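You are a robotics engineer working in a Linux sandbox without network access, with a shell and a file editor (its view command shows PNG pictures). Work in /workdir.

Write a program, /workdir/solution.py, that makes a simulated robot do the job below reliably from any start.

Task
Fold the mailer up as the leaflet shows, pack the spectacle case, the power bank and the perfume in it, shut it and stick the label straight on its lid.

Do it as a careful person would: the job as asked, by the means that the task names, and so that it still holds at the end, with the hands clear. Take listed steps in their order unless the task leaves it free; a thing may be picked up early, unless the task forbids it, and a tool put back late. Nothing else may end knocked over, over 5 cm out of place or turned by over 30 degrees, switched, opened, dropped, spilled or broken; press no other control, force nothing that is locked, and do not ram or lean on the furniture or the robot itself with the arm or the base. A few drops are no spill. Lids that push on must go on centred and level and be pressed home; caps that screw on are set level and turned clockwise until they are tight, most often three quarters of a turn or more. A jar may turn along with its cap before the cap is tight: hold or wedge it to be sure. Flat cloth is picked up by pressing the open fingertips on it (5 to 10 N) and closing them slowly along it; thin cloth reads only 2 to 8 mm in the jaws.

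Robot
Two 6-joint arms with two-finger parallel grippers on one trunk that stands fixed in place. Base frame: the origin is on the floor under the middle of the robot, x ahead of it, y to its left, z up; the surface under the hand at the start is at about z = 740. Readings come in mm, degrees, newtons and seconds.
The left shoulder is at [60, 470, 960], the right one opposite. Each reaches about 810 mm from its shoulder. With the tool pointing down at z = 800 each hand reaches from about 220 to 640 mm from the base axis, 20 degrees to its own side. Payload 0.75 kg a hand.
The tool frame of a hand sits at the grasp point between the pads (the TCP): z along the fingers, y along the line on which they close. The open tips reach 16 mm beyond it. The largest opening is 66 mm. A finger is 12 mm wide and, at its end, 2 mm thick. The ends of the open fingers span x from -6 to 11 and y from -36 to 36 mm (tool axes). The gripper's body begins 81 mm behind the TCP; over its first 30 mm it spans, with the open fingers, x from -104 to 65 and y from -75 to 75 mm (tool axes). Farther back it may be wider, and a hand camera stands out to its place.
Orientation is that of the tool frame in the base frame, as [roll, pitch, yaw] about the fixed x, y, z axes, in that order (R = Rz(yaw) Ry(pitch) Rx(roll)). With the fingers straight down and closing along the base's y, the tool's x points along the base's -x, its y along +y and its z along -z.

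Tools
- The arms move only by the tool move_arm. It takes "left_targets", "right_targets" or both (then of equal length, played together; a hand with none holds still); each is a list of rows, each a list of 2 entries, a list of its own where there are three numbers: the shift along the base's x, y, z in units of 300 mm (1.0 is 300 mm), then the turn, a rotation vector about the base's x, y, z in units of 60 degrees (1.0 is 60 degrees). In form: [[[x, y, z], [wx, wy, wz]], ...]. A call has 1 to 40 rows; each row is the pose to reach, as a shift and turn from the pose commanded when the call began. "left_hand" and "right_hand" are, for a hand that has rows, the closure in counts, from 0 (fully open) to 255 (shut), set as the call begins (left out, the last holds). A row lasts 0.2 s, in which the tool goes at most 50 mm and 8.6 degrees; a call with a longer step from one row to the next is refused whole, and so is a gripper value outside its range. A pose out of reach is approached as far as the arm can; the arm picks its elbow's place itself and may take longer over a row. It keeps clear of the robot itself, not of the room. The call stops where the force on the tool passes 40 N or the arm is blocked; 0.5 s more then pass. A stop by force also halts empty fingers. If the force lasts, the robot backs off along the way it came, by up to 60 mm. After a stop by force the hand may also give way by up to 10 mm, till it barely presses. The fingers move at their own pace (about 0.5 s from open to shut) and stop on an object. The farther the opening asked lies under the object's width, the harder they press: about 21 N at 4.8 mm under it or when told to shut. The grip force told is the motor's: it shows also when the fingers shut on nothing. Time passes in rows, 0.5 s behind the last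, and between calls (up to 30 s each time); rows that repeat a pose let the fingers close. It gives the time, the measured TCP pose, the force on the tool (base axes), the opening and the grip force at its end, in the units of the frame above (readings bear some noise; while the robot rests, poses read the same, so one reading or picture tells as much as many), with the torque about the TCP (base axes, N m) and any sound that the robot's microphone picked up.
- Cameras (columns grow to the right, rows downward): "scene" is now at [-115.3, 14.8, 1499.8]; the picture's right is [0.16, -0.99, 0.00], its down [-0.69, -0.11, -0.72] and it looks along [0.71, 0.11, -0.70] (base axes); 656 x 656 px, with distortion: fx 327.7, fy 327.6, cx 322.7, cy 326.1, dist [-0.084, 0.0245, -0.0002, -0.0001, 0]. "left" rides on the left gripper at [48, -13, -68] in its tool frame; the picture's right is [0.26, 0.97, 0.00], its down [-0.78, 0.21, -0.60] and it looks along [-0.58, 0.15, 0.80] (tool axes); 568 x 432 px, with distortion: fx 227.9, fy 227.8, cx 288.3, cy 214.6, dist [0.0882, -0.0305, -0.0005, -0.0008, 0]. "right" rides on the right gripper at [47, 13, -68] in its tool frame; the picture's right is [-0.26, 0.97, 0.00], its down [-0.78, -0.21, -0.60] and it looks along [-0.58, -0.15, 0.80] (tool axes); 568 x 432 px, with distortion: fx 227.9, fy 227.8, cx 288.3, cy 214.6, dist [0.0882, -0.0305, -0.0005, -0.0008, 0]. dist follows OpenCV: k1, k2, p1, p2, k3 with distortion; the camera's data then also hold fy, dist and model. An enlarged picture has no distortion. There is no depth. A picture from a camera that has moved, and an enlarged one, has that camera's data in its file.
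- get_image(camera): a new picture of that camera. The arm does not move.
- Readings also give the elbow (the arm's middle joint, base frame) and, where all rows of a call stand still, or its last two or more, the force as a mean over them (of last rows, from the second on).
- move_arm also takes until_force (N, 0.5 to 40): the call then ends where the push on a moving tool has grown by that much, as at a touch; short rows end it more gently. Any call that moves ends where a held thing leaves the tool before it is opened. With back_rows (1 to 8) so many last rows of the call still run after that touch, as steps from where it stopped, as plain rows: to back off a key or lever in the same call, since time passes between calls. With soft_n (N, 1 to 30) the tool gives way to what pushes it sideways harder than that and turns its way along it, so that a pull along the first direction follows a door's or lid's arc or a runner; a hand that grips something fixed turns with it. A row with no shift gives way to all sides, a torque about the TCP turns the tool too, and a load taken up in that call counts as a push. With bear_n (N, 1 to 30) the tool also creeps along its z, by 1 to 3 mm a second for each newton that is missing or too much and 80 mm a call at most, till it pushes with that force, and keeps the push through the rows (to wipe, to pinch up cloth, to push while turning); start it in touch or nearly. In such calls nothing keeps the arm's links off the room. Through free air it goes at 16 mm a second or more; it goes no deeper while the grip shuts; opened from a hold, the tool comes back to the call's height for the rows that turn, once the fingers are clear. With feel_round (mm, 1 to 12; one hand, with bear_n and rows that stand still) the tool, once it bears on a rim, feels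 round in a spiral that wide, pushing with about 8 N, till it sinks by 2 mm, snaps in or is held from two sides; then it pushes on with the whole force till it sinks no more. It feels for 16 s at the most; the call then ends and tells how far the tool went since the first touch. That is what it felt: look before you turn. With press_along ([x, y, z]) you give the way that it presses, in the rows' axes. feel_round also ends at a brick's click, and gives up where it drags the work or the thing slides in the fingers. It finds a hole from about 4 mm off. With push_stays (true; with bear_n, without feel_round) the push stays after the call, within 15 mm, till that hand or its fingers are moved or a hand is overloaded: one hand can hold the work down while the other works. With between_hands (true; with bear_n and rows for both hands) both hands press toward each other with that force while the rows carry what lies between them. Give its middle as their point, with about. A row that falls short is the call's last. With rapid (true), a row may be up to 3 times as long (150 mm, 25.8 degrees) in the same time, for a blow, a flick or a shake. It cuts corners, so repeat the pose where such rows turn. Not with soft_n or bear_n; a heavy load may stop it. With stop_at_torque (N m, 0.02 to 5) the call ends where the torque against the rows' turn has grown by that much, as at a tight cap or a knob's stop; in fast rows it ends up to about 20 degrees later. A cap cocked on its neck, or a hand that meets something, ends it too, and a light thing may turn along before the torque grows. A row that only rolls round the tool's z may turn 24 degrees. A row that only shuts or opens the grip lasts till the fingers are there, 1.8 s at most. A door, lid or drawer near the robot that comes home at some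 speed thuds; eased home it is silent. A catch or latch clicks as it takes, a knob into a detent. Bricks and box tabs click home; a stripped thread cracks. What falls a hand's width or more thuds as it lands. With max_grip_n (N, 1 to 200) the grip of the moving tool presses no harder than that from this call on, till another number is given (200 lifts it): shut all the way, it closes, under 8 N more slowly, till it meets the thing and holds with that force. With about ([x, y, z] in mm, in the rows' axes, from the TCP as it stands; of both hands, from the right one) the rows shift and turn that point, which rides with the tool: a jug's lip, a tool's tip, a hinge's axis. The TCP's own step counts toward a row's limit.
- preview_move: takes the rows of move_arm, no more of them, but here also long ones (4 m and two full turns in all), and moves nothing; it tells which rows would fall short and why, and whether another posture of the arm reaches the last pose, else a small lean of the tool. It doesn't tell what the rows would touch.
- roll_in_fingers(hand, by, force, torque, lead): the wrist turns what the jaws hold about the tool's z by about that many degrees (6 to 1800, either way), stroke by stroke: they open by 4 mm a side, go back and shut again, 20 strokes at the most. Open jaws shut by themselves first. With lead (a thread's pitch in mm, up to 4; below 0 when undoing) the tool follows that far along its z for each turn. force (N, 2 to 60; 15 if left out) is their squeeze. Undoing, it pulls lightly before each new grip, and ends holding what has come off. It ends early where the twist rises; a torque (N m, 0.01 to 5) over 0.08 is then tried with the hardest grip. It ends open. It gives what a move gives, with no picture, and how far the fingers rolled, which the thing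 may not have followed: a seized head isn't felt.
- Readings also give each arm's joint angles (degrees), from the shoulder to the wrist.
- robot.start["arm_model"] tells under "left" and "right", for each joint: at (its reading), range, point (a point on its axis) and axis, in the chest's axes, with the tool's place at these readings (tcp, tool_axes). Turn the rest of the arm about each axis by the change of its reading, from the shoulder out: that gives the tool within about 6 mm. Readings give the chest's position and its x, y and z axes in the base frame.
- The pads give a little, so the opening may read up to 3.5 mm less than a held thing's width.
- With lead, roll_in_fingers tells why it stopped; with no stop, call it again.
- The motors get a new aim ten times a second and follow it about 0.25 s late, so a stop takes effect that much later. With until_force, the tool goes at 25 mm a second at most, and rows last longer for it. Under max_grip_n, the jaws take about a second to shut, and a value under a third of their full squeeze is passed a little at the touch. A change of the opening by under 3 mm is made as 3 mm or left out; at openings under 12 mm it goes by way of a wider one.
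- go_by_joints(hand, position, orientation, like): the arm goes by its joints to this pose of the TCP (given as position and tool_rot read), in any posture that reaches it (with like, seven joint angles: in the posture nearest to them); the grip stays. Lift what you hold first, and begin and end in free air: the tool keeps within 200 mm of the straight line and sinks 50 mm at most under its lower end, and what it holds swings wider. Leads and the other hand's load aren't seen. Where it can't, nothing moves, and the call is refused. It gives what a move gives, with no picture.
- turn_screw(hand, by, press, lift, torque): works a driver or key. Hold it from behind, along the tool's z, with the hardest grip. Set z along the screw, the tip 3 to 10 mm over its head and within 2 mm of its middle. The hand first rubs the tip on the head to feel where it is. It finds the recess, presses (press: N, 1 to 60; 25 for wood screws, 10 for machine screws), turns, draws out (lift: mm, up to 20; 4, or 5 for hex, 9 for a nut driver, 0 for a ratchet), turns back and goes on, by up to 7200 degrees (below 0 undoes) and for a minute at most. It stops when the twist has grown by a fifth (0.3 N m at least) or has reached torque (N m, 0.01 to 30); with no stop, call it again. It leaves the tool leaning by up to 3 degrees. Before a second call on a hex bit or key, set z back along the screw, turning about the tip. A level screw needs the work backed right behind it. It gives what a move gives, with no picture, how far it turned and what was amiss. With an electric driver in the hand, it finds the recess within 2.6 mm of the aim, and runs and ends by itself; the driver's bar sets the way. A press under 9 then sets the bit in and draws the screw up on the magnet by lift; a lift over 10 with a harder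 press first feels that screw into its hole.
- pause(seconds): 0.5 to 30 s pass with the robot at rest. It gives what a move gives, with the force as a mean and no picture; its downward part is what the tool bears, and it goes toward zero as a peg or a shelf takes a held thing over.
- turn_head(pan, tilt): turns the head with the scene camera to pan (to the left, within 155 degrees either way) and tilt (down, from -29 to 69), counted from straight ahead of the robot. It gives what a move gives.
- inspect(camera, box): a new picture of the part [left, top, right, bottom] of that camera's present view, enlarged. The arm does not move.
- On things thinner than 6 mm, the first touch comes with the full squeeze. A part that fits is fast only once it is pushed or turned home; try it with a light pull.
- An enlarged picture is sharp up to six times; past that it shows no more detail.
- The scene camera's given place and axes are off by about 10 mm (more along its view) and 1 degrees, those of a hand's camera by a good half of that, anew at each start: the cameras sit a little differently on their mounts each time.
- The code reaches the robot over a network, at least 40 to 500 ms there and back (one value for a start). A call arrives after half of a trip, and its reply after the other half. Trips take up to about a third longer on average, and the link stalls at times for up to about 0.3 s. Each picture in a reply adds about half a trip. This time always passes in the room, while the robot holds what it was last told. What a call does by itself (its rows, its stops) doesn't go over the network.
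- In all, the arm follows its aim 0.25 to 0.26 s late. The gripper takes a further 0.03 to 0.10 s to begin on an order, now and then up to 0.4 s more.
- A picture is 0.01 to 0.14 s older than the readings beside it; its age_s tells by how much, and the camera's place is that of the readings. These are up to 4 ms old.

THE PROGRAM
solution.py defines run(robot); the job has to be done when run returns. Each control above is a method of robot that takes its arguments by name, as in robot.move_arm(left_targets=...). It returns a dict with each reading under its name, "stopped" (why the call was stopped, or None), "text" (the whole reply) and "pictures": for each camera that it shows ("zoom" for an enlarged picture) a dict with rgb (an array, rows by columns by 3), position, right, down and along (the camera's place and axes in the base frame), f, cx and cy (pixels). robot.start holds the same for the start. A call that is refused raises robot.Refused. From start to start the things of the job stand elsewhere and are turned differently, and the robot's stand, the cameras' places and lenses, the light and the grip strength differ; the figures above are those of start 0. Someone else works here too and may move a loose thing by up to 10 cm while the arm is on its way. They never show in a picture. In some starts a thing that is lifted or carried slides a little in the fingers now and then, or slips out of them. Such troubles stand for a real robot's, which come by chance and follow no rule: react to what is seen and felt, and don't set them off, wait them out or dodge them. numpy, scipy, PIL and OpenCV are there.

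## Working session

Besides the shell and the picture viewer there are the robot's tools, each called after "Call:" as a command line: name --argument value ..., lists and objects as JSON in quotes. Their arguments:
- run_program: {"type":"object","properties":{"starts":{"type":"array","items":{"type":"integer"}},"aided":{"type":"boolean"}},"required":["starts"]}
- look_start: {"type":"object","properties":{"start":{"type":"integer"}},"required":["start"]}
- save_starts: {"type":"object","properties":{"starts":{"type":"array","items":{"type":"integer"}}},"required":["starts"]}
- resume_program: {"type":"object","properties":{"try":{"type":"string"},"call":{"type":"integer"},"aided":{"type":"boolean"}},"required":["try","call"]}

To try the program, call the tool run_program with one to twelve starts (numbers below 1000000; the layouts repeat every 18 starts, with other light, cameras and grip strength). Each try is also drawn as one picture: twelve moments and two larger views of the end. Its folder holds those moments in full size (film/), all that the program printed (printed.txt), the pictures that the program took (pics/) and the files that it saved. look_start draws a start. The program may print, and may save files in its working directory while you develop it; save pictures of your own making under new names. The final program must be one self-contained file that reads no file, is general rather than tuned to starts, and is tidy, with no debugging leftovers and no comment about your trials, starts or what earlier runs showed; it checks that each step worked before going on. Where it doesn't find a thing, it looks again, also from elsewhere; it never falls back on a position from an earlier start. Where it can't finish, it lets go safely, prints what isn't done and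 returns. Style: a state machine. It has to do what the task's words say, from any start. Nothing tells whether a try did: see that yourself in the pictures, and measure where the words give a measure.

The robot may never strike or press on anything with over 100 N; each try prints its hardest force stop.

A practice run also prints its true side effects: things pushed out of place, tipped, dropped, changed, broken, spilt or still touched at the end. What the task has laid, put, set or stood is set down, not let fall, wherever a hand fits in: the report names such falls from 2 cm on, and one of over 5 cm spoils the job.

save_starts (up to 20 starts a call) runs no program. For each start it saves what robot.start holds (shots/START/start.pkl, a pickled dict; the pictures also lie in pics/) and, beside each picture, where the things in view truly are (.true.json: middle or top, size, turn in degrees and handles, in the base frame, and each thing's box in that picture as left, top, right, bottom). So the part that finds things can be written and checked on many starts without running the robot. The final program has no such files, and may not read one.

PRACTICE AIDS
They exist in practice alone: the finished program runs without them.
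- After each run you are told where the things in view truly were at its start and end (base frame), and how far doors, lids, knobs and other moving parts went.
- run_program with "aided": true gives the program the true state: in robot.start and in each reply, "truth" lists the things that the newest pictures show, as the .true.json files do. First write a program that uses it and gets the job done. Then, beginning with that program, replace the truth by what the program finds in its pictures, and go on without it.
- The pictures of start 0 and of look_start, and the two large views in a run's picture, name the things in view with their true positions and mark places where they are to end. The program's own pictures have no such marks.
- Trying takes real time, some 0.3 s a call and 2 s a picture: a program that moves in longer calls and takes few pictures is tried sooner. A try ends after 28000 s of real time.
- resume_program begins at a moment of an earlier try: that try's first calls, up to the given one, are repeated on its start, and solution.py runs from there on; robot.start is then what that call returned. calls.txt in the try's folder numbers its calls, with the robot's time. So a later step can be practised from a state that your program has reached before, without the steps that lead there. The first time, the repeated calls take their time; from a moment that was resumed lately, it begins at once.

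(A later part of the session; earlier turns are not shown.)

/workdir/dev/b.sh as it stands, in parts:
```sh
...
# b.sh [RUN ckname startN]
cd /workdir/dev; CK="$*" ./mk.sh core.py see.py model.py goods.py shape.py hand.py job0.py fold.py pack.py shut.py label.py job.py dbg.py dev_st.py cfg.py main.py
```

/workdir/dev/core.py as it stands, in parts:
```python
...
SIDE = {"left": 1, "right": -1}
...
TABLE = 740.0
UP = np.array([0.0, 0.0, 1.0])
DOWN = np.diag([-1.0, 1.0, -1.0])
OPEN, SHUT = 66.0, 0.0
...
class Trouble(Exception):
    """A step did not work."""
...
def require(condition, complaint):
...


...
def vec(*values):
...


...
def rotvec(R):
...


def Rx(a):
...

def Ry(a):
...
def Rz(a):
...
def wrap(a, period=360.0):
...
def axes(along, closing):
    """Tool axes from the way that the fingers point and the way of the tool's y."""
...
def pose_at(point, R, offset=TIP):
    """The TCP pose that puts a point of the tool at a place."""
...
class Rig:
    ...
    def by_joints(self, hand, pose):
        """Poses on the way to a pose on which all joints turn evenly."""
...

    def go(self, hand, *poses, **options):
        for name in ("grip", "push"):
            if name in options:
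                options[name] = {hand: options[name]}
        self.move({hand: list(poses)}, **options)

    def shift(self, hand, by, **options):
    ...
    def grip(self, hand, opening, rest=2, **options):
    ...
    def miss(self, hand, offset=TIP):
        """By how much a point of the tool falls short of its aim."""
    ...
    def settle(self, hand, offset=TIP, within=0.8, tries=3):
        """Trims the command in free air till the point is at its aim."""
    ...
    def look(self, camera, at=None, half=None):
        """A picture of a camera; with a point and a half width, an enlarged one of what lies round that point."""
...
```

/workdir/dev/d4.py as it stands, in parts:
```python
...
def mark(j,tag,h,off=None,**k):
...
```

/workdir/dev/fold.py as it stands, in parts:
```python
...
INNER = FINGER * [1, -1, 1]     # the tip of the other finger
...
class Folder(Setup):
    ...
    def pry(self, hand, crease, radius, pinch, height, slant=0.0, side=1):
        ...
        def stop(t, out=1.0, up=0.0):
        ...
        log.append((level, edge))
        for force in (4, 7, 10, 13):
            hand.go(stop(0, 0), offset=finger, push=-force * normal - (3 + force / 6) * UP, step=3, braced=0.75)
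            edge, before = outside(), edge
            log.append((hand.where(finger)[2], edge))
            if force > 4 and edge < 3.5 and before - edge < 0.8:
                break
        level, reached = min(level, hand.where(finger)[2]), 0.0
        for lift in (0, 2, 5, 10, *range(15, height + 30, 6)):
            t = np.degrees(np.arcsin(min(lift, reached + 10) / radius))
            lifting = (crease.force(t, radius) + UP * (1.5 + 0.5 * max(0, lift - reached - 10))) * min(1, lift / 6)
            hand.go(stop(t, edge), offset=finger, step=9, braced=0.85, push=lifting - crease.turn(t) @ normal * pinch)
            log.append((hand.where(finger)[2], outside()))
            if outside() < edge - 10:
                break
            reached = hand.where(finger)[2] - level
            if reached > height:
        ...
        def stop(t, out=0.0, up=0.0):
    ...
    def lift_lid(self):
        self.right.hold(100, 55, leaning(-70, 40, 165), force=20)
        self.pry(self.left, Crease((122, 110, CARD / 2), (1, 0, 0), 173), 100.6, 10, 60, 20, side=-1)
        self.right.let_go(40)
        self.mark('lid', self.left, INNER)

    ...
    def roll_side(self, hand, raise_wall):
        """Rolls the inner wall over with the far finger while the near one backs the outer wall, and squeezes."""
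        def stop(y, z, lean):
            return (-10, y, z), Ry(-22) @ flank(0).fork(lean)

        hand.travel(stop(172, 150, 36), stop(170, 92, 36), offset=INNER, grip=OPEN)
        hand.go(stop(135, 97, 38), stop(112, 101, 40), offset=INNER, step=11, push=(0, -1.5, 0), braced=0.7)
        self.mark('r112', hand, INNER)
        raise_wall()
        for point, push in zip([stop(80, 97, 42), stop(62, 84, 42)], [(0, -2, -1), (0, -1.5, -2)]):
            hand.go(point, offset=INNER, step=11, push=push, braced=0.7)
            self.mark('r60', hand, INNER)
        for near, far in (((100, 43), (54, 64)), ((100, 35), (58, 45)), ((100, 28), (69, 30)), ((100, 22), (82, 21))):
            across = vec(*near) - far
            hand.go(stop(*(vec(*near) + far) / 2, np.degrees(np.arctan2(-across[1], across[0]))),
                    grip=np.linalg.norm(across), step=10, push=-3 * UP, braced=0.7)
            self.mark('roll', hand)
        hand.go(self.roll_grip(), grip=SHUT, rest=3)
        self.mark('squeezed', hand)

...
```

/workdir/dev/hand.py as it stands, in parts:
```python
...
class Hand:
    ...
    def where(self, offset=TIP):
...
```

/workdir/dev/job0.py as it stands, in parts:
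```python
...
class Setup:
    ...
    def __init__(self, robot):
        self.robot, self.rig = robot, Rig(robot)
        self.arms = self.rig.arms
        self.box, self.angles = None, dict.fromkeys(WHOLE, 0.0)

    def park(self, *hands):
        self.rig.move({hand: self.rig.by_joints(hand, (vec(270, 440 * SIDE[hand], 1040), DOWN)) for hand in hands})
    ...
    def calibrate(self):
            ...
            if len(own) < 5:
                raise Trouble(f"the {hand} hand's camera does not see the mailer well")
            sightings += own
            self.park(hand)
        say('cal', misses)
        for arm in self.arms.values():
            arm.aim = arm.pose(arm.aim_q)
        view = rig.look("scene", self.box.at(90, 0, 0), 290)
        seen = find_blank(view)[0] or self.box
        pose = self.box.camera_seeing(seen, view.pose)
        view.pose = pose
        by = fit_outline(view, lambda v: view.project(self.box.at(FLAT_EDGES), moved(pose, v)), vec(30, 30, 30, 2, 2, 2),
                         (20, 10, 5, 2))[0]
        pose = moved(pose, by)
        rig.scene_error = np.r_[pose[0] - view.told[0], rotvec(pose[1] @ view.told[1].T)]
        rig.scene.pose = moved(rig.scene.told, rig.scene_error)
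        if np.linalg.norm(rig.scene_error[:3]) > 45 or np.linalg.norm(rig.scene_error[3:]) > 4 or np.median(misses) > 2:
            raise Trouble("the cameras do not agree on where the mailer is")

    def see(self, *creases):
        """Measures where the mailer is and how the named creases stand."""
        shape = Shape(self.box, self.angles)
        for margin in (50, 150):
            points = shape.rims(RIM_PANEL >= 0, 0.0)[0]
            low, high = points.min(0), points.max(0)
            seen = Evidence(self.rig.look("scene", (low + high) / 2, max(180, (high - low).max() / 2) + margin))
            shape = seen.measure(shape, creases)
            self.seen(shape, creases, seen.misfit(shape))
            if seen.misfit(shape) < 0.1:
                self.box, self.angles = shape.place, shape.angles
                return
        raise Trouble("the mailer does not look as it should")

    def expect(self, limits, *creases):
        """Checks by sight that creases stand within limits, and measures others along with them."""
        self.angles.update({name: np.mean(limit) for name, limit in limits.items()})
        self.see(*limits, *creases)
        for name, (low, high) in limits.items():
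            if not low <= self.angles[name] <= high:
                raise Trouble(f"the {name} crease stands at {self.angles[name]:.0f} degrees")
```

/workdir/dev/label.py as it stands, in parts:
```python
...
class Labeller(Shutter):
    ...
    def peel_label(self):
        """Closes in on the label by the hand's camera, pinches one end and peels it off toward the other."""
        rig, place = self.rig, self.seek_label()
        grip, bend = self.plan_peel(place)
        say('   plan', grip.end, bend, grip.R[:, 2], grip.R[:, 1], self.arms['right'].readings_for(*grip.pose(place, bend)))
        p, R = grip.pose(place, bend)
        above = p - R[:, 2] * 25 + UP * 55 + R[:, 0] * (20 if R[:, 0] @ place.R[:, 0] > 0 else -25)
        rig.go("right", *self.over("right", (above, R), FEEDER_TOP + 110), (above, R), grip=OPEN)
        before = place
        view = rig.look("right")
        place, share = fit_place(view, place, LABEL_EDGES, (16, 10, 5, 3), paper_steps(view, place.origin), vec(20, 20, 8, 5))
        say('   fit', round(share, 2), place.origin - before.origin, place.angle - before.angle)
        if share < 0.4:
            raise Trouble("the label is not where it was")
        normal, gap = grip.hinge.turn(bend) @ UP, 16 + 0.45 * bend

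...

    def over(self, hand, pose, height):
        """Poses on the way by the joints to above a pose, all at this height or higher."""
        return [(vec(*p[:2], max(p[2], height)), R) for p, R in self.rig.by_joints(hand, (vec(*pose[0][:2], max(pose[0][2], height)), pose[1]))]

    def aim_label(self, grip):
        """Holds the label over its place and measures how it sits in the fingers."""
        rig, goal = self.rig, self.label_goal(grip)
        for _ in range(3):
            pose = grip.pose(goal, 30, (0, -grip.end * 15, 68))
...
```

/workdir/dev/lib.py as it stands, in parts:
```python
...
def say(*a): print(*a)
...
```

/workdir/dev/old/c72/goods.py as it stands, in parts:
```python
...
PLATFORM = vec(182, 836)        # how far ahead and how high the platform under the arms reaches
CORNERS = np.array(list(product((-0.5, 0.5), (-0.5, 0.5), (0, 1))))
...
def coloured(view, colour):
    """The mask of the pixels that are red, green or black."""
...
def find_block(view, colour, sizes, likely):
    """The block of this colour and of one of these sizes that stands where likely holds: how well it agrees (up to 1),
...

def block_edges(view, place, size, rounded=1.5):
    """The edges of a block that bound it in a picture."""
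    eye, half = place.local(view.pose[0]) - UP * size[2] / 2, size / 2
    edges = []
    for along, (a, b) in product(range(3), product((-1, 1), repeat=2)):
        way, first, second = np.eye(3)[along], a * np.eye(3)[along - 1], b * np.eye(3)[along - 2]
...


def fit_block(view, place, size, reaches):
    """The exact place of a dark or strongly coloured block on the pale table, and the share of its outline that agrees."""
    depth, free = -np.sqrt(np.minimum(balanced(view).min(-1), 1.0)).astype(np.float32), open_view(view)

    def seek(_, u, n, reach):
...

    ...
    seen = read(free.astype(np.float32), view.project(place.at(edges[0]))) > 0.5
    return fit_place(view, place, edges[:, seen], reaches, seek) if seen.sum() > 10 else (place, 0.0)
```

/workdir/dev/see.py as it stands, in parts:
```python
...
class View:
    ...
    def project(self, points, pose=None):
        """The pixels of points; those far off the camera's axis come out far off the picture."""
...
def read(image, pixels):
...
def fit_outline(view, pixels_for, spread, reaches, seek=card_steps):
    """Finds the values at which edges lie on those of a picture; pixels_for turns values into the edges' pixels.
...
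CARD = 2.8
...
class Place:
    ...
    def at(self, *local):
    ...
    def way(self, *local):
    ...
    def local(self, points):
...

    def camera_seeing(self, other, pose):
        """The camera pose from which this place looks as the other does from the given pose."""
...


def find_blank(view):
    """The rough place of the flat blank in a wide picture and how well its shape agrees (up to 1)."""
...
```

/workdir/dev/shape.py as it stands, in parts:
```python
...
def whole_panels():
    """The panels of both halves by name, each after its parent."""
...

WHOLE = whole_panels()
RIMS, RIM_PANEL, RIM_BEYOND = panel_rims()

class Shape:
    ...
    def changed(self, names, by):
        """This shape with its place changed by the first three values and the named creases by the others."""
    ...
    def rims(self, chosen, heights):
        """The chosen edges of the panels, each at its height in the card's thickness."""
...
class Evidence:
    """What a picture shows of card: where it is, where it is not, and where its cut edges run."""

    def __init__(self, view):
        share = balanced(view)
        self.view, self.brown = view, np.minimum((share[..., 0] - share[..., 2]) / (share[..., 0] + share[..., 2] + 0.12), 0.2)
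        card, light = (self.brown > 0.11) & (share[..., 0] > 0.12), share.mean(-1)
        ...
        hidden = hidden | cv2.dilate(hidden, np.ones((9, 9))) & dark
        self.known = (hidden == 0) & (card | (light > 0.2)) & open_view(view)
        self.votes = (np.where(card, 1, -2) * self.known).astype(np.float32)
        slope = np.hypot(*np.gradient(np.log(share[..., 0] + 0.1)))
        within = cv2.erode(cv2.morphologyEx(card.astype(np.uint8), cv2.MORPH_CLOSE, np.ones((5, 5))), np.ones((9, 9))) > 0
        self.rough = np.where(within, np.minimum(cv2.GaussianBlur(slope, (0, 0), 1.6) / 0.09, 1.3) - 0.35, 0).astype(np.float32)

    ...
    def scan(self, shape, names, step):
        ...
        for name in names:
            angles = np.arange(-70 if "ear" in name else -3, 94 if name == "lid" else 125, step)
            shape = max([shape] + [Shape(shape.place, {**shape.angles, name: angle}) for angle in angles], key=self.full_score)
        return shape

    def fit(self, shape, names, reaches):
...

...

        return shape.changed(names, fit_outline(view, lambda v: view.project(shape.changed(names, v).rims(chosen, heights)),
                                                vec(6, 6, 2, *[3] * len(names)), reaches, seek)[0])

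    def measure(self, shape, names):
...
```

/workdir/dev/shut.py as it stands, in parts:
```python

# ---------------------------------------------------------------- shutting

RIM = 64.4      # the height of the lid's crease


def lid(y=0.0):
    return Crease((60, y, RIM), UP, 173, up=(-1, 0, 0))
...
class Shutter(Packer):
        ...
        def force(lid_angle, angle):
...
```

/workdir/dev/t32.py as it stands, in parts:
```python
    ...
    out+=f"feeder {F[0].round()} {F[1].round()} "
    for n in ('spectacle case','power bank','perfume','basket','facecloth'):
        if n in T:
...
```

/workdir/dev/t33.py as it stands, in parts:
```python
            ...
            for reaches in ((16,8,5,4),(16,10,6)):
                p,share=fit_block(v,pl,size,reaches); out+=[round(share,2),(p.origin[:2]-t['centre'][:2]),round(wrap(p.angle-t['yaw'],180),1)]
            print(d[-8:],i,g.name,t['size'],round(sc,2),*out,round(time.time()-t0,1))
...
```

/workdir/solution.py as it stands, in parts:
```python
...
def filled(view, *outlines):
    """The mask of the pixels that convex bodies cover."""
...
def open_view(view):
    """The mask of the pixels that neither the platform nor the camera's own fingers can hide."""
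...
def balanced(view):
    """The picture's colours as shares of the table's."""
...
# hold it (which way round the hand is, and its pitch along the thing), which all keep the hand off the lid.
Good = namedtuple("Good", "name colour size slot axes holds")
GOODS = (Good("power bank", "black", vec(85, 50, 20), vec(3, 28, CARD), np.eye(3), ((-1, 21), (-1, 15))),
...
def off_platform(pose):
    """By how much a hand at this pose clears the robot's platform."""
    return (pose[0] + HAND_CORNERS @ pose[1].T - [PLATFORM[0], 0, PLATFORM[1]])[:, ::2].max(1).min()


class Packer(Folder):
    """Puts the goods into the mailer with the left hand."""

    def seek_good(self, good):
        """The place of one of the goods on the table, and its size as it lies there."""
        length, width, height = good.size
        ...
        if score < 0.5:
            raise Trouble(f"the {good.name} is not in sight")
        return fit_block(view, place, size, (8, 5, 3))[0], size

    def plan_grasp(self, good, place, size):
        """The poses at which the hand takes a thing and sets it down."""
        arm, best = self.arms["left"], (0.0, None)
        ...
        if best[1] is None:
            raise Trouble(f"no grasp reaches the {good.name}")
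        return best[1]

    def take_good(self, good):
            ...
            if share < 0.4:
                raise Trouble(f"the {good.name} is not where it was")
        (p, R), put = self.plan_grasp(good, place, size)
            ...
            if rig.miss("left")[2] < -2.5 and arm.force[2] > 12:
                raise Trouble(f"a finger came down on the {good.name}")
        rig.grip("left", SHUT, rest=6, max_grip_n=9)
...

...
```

```bash
cd /workdir/dev && python3 t32.py | cut -c1-200; sed -n 80,120p dry.py
```

```text
{'name': 'label', 'centre': [390.0, -274.0, 815.0], 'size': [100.0, 66.0, 0.0], 'yaw': -107.0, 'tilt': 0, 'foot_top_z': [815.0, 816.0]} None
 0 feeder [ 399. -215.] [ 513. -250.]  []
 1 feeder [ 475. -225.] [ 584. -274.]  spec [289. 288.] powe [514. 290.] []
 2 feeder [ 367. -257.] [ 486. -247.]  spec [234. 277.] powe [504. 260.] []
 3 feeder [ 365. -317.] [ 483. -298.]  spec [230. 291.] []
 4 feeder [ 462. -237.] [ 558. -310.]  spec [292. 320.] powe [523. 265.] []
 5 feeder [ 305. -315.] [ 398. -239.]  powe [413. 288.] perf [255. 297.] []
 6 feeder [ 528. -240.] [ 631. -178.]  []
 7 feeder [ 268. -240.] [ 364. -313.]  spec [361. 317.] powe [505. 251.] perf [554. 329.] []
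 8 feeder [ 384. -333.] [ 504. -324.]  powe [495. 252.] perf [442. 265.] []
 9 feeder [ 447. -286.] [ 548. -350.]  powe [486. 247.] []
10 feeder [ 291. -301.] [ 407. -272.]  powe [520. 308.] []
11 feeder [ 384. -356.] [ 504. -362.]  spec [300. 263.] perf [516. 304.] []
12 feeder [ 334. -257.] [ 454. -268.]  spec [272. 327.] powe [370. 247.] perf [448. 289.] []
13 feeder [ 481. -317.] [ 599. -297.]  spec [364. 282.] powe [511. 255.] []
14 feeder [ 246. -331.] [ 364. -308.]  spec [309. 303.] powe [384. 265.] []
15 feeder [ 415. -286.] [ 535. -290.]  powe [468. 257.] []
16 feeder [ 503. -247.] [ 613. -294.]  spec [317. 268.] []
17 feeder [ 429. -270.] [ 526. -199.]  spec [249. 318.] powe [471. 254.] []
Rig.move=dry_move
FOOT={}; VERBOSE=False; LAST={}; FINGER_OK=0
def dry_job(cls,x,y,a=0):
    j=DRY[0]=cls(DryRobot()); j.box=Place(x,y,a)
    for h,arm in j.arms.items():
        arm.aim=(vec(270,440*SIDE[h],1040),DOWN); arm.q=arm.aim_q=arm.readings_for(*arm.aim); arm.commanded=arm.aim; arm.sag*=0
    return j
```

```bash
cd /workdir/dev && python3 - <<'EOF'
import re
def sub(f,a,b,n=1):
    s=open(f).read(); assert s.count(a)>=1,(f,a); open(f,'w').write(s.replace(a,b) if n==0 else s.replace(a,b,n))
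# 1 pry
sub('fold.py','*range(15, height + 30, 6)):','*range(14, height + 30, 4)):')
sub('fold.py','173), 100.6, 10, 60, 20, side=-1)','173), 100.6, 10, 40, 20, side=-1)')
# 3 roll
sub('fold.py','''        for point, push in zip([stop(80, 97, 42), stop(62, 84, 42)], [(0, -2, -1), (0, -1.5, -2)]):
            hand.go(point, offset=INNER, step=11, push=push, braced=0.7)
            self.mark('r60', hand, INNER)
''','''        for y, z, push in ((80, 97, (0, -2, -1)), (62, 84, (0, -1.5, -2)), (84, 72, (0, -1, -4)), (84, 61, (0, -1, -12)),
                           (80, 76, (0, -1, -3)), (62, 80, (0, -1.5, -2))):
            hand.go(stop(y, z, 42), offset=INNER, step=11, push=push, braced=0.7)
            self.mark(f'r{z}', hand, INNER)
''')
# 4 vision
sub('shape.py','''            angles = np.arange(-70 if "ear" in name else -3, 94 if name == "lid" else 125, step)
''','''            angles = np.arange(*CREASE_RANGE[name.split()[-1]], step)
''')
sub('shape.py','''WHOLE = whole_panels()
''','''CREASE_RANGE = {"front": (-3, 104), "back": (-3, 100), "lid": (-3, 94), "tuck": (-3, 100), "ear": (-70, 110),
                "wing": (-3, 110), "outer": (-3, 95), "top": (-3, 100)}
WHOLE = whole_panels()
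''')
sub('shape.py','''        return shape.changed(names, fit_outline(view, lambda v: view.project(shape.changed(names, v).rims(chosen, heights)),
                                                vec(6, 6, 2, *[3] * len(names)), reaches, seek)[0])
''','''        by = fit_outline(view, lambda v: view.project(shape.changed(names, v).rims(chosen, heights)),
                         vec(6, 6, 2, *[3] * len(names)), reaches, seek)[0]
        return shape.changed(names, np.clip(by, -8, 8))
''')
sub('shape.py','''    def __init__(self, view):
        share = balanced(view)
''','''    def __init__(self, view, covers=()):
        share = balanced(view)
''')
sub('shape.py','''& open_view(view)
        self.votes''','''& open_view(view) & ~filled(view, *covers)
        self.votes''')
sub('shape.py','''        self.rough = np.where(within, ''','''        within &= ~filled(view, *covers)
        self.rough = np.where(within, ''')
sub('job0.py','''            seen = Evidence(self.rig.look("scene", (low + high) / 2, max(180, (high - low).max() / 2) + margin))
''','''            view = self.rig.look("scene", (low + high) / 2, max(180, (high - low).max() / 2) + margin)
            seen = Evidence(view, [self.box.at(corners) for corners in self.covers])
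''')
sub('job0.py','''        self.box, self.angles = None, dict.fromkeys(WHOLE, 0.0)
''','''        self.box, self.angles = None, dict.fromkeys(WHOLE, 0.0)
        self.covers = []        # the corners, in the mailer's axes, of what lies in it or on it
''')
sub('job0.py','self.see(*limits, *creases)','self.see(*creases, *limits)')
sub('job0.py','''        seen = find_blank(view)[0] or self.box
''','''        seen = find_blank(view)[0]
        require(seen and seen.near(rough, 15, 5), "the mailer has moved")
''')
sub('see.py','''    def camera_seeing(self''','''    def near(self, other, distance, turn, period=360):
        return np.linalg.norm(self.origin - other.origin) < distance and abs(wrap(self.angle - other.angle, period)) < turn

    def camera_seeing(self''')
EOF
grep -n "def park" -A3 job0.py
```

```text
21:    def park(self, *hands):
22-        self.rig.move({hand: self.rig.by_joints(hand, (vec(270, 440 * SIDE[hand], 1040), DOWN)) for hand in hands})
23-
24-    def survey(self):
```

```bash
cd /workdir/dev && cat > pack.py <<'EOF'


# ---------------------------------------------------------------- packing

# Each of the goods: its colour and size; the middle of its underside in the mailer and its axes there; and the ways to
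# hold it (which way round the hand is, and its pitch along the thing), which all keep the hand off the lid.
Good = namedtuple("Good", "name colour size slot axes holds")
GOODS = (Good("power bank", "black", vec(85, 50, 20), vec(3, 28, CARD), np.eye(3), ((-1, 21), (-1, 15))),
         Good("perfume", "green", vec(75, 34, 26), vec(2, -36, CARD), np.eye(3), ((-1, 21), (-1, 15))),
         Good("spectacle case", "red", vec(135, 48, 26), vec(-8, 4, CARD + 26), Ry(-8) @ Rx(-3) @ Rz(-90), ((1, 8), (-1, 8))))

RIM = 64.4      # the height of the mailer's walls
HAND_CORNERS = np.array([(x, y * side, z) for side in (1, -1)
                         for xs, y, zs in (((-18, 18), 48, (-17,)), ((-31, 31), 61, (-50,)), ((-35, 35), 78, (-70, -105)),
                                           ((-104,), 25, (-85, -135)), ((65,), 25, (-60, -85)), ((-38, 38), 38, (-150, -215)))
                         for x in xs for z in zs], float)


def off_platform(pose):
    """By how much a hand at this pose clears the robot's platform."""
    return (pose[0] + HAND_CORNERS @ pose[1].T - [PLATFORM[0], 0, PLATFORM[1]])[:, ::2].max(1).min()


class Packer(Folder):
    """Puts the goods into the mailer with the left hand."""

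    def __init__(self, robot):
        super().__init__(robot)
        self.taken = {}     # for a hand that carries a thing, the pose at which it took it

    def seek_good(self, good):
        """The place of one of the goods on the table, and its size as it lies there."""
        def on_table(x, y):
            return 150 < x < 750 and -100 < y < 750 and (np.abs(self.box.local(vec(x, y, TABLE))[:2]) > (75, 105)).any()

        for view in self.views("left", vec(390, 410, TABLE), 300):
            score, place, size = find_block(view, good.colour, [good.size, good.size[[0, 2, 1]]], on_table)
            say('   seek', good.name, view.hand, round(score, 2), place and place.origin, place and place.angle)
            if score > 0.5:
                return fit_block(view, place, size, (8, 5, 3)), size
        raise Trouble(f"the {good.name} is not in sight")

    def plan_grasp(self, good, place, size):
        """The poses at which the hand takes a thing and sets it down."""
        arm, best = self.arms["left"], (0.0, None)
        for half_turn, (side, pitch), lean in product((0, 180), good.holds, (0, 9, -9, 18, -18, 27, -27)):
            held, depth = Ry(-pitch) @ axes(-UP, vec(0, side, 0)), UP * (size[2] - 14)
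            take = pose_at(place.origin + depth, Rz(place.angle + half_turn) @ Rx(lean) @ held)
            put = pose_at(self.box.at(good.slot + good.axes @ depth), self.box.R @ good.axes @ held)
            room = min(arm.room(p + UP * up, R) for p, R in (take, put) for up in (0, 90))
            score = 100 + min(room, 20) + pitch - 2 * abs(lean) - np.linalg.norm(rotvec(take[1] @ arm.aim[1].T)) / 30
            if room > 4 and off_platform(take) > 3 and score > best[0]:
                best = score, (take, put)
        require(best[1], f"no grasp reaches the {good.name}")
        return best[1]

    def close_in(self, good):
        """Comes down over a thing, following it by the hand's camera. Gives its place and size."""
        rig, distance = self.rig, 130
        place, size = self.seek_good(good)
        for _ in range(6):
            p, R = self.plan_grasp(good, place, size)[0]
            rig.go("left", *rig.by_joints("left", (p + UP * distance, R)), grip=OPEN)
            view, before = rig.look("left"), place
            score, rough, _ = find_block(view, good.colour, [size], lambda x, y: np.linalg.norm(vec(x, y, TABLE) - before.origin) < 140)
            require(score > 0.45, f"the {good.name} is not where it was")
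            place = fit_block(view, before if rough.near(before, 12, 10, 180) else rough, size, (16, 8, 5, 4))
            say('   fit', distance, round(score, 2), rough.origin - place.origin, place.origin - before.origin, wrap(place.angle - before.angle, 180))
            if distance == 40 and place.near(before, 8, 6, 180):
                return place, size
            distance = 40 if place.near(before, 25, 15, 180) else 130
        raise Trouble(f"the {good.name} does not lie still")

    def take_good(self, good):
        """Takes a thing off the table. Gives the pose at which to set it down."""
        rig, arm = self.rig, self.arms["left"]
        place, size = self.close_in(good)
        (p, R), put = self.plan_grasp(good, place, size)
        rig.go("left", (p + UP * 24, R))
        rig.settle("left")
        for height in (10, 5, 0):
            rig.go("left", (p + UP * height, R), step=5)
            say('   down', rig.miss("left"), arm.force)
            require(rig.miss("left")[2] > -2.5 or arm.force[2] < 12, f"a finger came down on the {good.name}")
        rig.grip("left", SHUT, rest=6, max_grip_n=9)
        self.mark('gripped', self.left)
        require(abs(arm.gap - size[1]) < 5, f"the {good.name} is not between the fingers")
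        self.taken["left"] = p, R
        rig.go("left", (p + UP * 90, R), step=15, carrying=True)
        require(abs(arm.gap - size[1]) < 5, f"the {good.name} has slipped out of the fingers")
        return put

    def set_down(self, hand, pose):
        """Lowers what a hand carries from just above its place, and lets go of it."""
        rig, (p, R) = self.rig, pose
        rig.go(hand, (p + UP * 8, R), step=12, carrying=True)
        rig.settle(hand)
        rig.go(hand, (p - UP * 2, R), step=4, push=-2 * UP)
        self.mark('set', self.left)
        rig.go(hand, pose, grip=self.arms[hand].gap + 9, rest=2, max_grip_n=200)
        del self.taken[hand]

    def put_good(self, good, put):
        rig, (p, R) = self.rig, put
        rim = p + UP * (70 - good.slot[2]) + self.box.way(-0.5 * good.slot[2], 0, 0)
        beside = rim + self.box.way(-45, 150, 18)
        rig.go("left", *rig.over("left", (beside, R), beside[2]), (rim + self.box.way(-20, 15, 15), R), (rim + UP * 6, R),
               step=25, carrying=True)
        rig.settle("left")
        self.mark('over', self.left)
        self.set_down("left", put)
        rig.go("left", (rim, R), (rim + self.box.way(-25, 10, 20), R), (beside, R), step=25)

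    def put_back(self, hand):
        """Sets what a hand still carries down where it took it."""
        pose = self.taken[hand]
        self.rig.go(hand, *self.rig.over(hand, pose, TABLE + 150), step=25)
        self.set_down(hand, pose)
        self.rig.shift(hand, UP * 100)

    def check_packed(self, good):
        corners = good.slot + (CORNERS * (good.size + [16, 16, 0])) @ good.axes.T
        self.covers[good.name] = corners
        view = self.see("lid")
        opening = filled(view, self.box.at(CORNERS * [115, 179, 0] + UP * RIM))
        share = (coloured(view, good.colour) & opening).sum() / (filled(view, self.box.at(corners)) & opening).sum()
        say('   packed', round(share, 2))
        require(share > 0.15, f"the {good.name} is not in the mailer")
EOF
python3 - <<'EOF'
def sub(f,a,b,n=1):
    s=open(f).read(); assert s.count(a)>=1,(f,a); open(f,'w').write(s.replace(a,b) if n==0 else s.replace(a,b,n))
sub('shut.py','''RIM = 64.4      # the height of the lid's crease


''','')
sub('shut.py','''shutting

def lid''','''shutting

def lid''')
sub('label.py','''    def over(self, hand, pose, height):
        """Poses on the way by the joints to above a pose, all at this height or higher."""
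        return [(vec(*p[:2], max(p[2], height)), R) for p, R in self.rig.by_joints(hand, (vec(*pose[0][:2], max(pose[0][2], height)), pose[1]))]

''','')
sub('label.py','self.over(','rig.over(',0)
sub('core.py','''    def go(self, hand, *poses''','''    def over(self, hand, pose, height):
        """Poses on the way by the joints to a pose or above it, all at this height or higher."""
        def raised(p, R):
            return vec(*p[:2], max(p[2], height)), R

        return [raised(*between) for between in self.by_joints(hand, raised(*pose))]

    def go(self, hand, *poses''')
sub('core.py','[raised(*between) for between in','[raised(*stop) for stop in')
sub('job0.py','''        self.covers = []        # the corners''','''        self.covers = {}        # the corners''')
sub('job0.py','for corners in self.covers])','for corners in self.covers.values()])')
sub('job0.py','''shape.place, shape.angles
                return
''','''shape.place, shape.angles
                return view
''')
sub('job0.py','''"""Measures where the mailer is and how the named creases stand."""''','''"""Measures where the mailer is and how the named creases stand. Gives the picture."""''')
sub('job0.py','''    def survey(self):''','''    def views(self, hand, middle, half):
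        """Pictures of the table on a hand's side: first the scene camera's, then that hand's from several places."""
        self.park(hand)
        yield self.rig.look("scene", middle, half)
        for x, y in ((270, 440), (250, 270), (360, 400)):
            self.rig.go(hand, *self.rig.by_joints(hand, (vec(x, y * SIDE[hand], 1010), DOWN)))
            yield self.rig.look(hand)

    def survey(self):''')
sub('goods.py','''def block_edges(view, place, size, rounded=1.5):''','''def block_edges(view, place, size, rounded=0.7):''')
sub('goods.py','''    """The exact place of a dark or strongly coloured block on the pale table, and the share of its outline that agrees."""
    depth, free = -np.sqrt(np.minimum(balanced(view).min(-1), 1.0)).astype(np.float32), open_view(view)
''','''    """The exact place of a dark or strongly coloured block on the pale table."""
    depth, free = -np.sqrt(np.minimum(balanced(view).min(-1), 1.0)).astype(np.float32), open_view(view)
    depth = cv2.morphologyEx(depth, cv2.MORPH_CLOSE, np.ones((7, 7), np.uint8))
''')
sub('goods.py','''reaches, seek) if seen.sum() > 10 else (place, 0.0)''','''reaches, seek)[0] if seen.sum() > 10 else place''')
sub('t33.py','p,share=fit_block(v,pl,size,reaches); out+=[round(share,2),','p=fit_block(v,pl,size,reaches); out+=[')
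EOF
python3 t33.py 071
```

```text
1_start5 72 power bank [85.0, 50.0, 20.0] 0.91 [-4.1  8. ] 1.8 [-4.   7.9] 1.5 0.1
1_start5 73 power bank [85.0, 50.0, 20.0] 0.88 [-3.3  8.6] 1.7 [-3.2  8.5] 1.8 0.1
1_start5 79 perfume [75.0, 34.0, 26.0] 0.72 [-5.  6.] 1.7 [-4.7  5.9] 1.8 0.1
1_start5 80 perfume [75.0, 34.0, 26.0] 0.76 [-3.9  6.5] 1.8 [-3.9  6.4] 1.7 0.1
1_start5 86 spectacle case [135.0, 48.0, 26.0] 0.92 [-6.6  4.7] 0.8 [-6.6  4.7] 0.9 0.1
1_start5 87 spectacle case [135.0, 48.0, 26.0] 0.88 [-4.9  2.9] 0.4 [-5.   2.8] 0.4 0.1
1_start7 80 power bank [85.0, 50.0, 20.0] 0.74 [-2.9 -0.1] -0.2 [-2.9 -0.1] -0.2 0.1
1_start7 81 power bank [85.0, 50.0, 20.0] 0.82 [-3.5 -0.2] -0.2 [-3.5 -0.2] -0.2 0.1
1_start7 87 perfume [75.0, 34.0, 26.0] 0.59 [-2.4 -0.3] 1.2 [-3.2  0.1] 1.8 0.1
1_start8 83 power bank [85.0, 50.0, 20.0] 0.89 [0.3 4.4] 1.2 [0.3 4.4] 1.2 0.1
1_start8 84 power bank [85.0, 50.0, 20.0] 0.87 [-13.2  -4.8] 0.4 [-17.3  -6.6] 0.8 0.1
```

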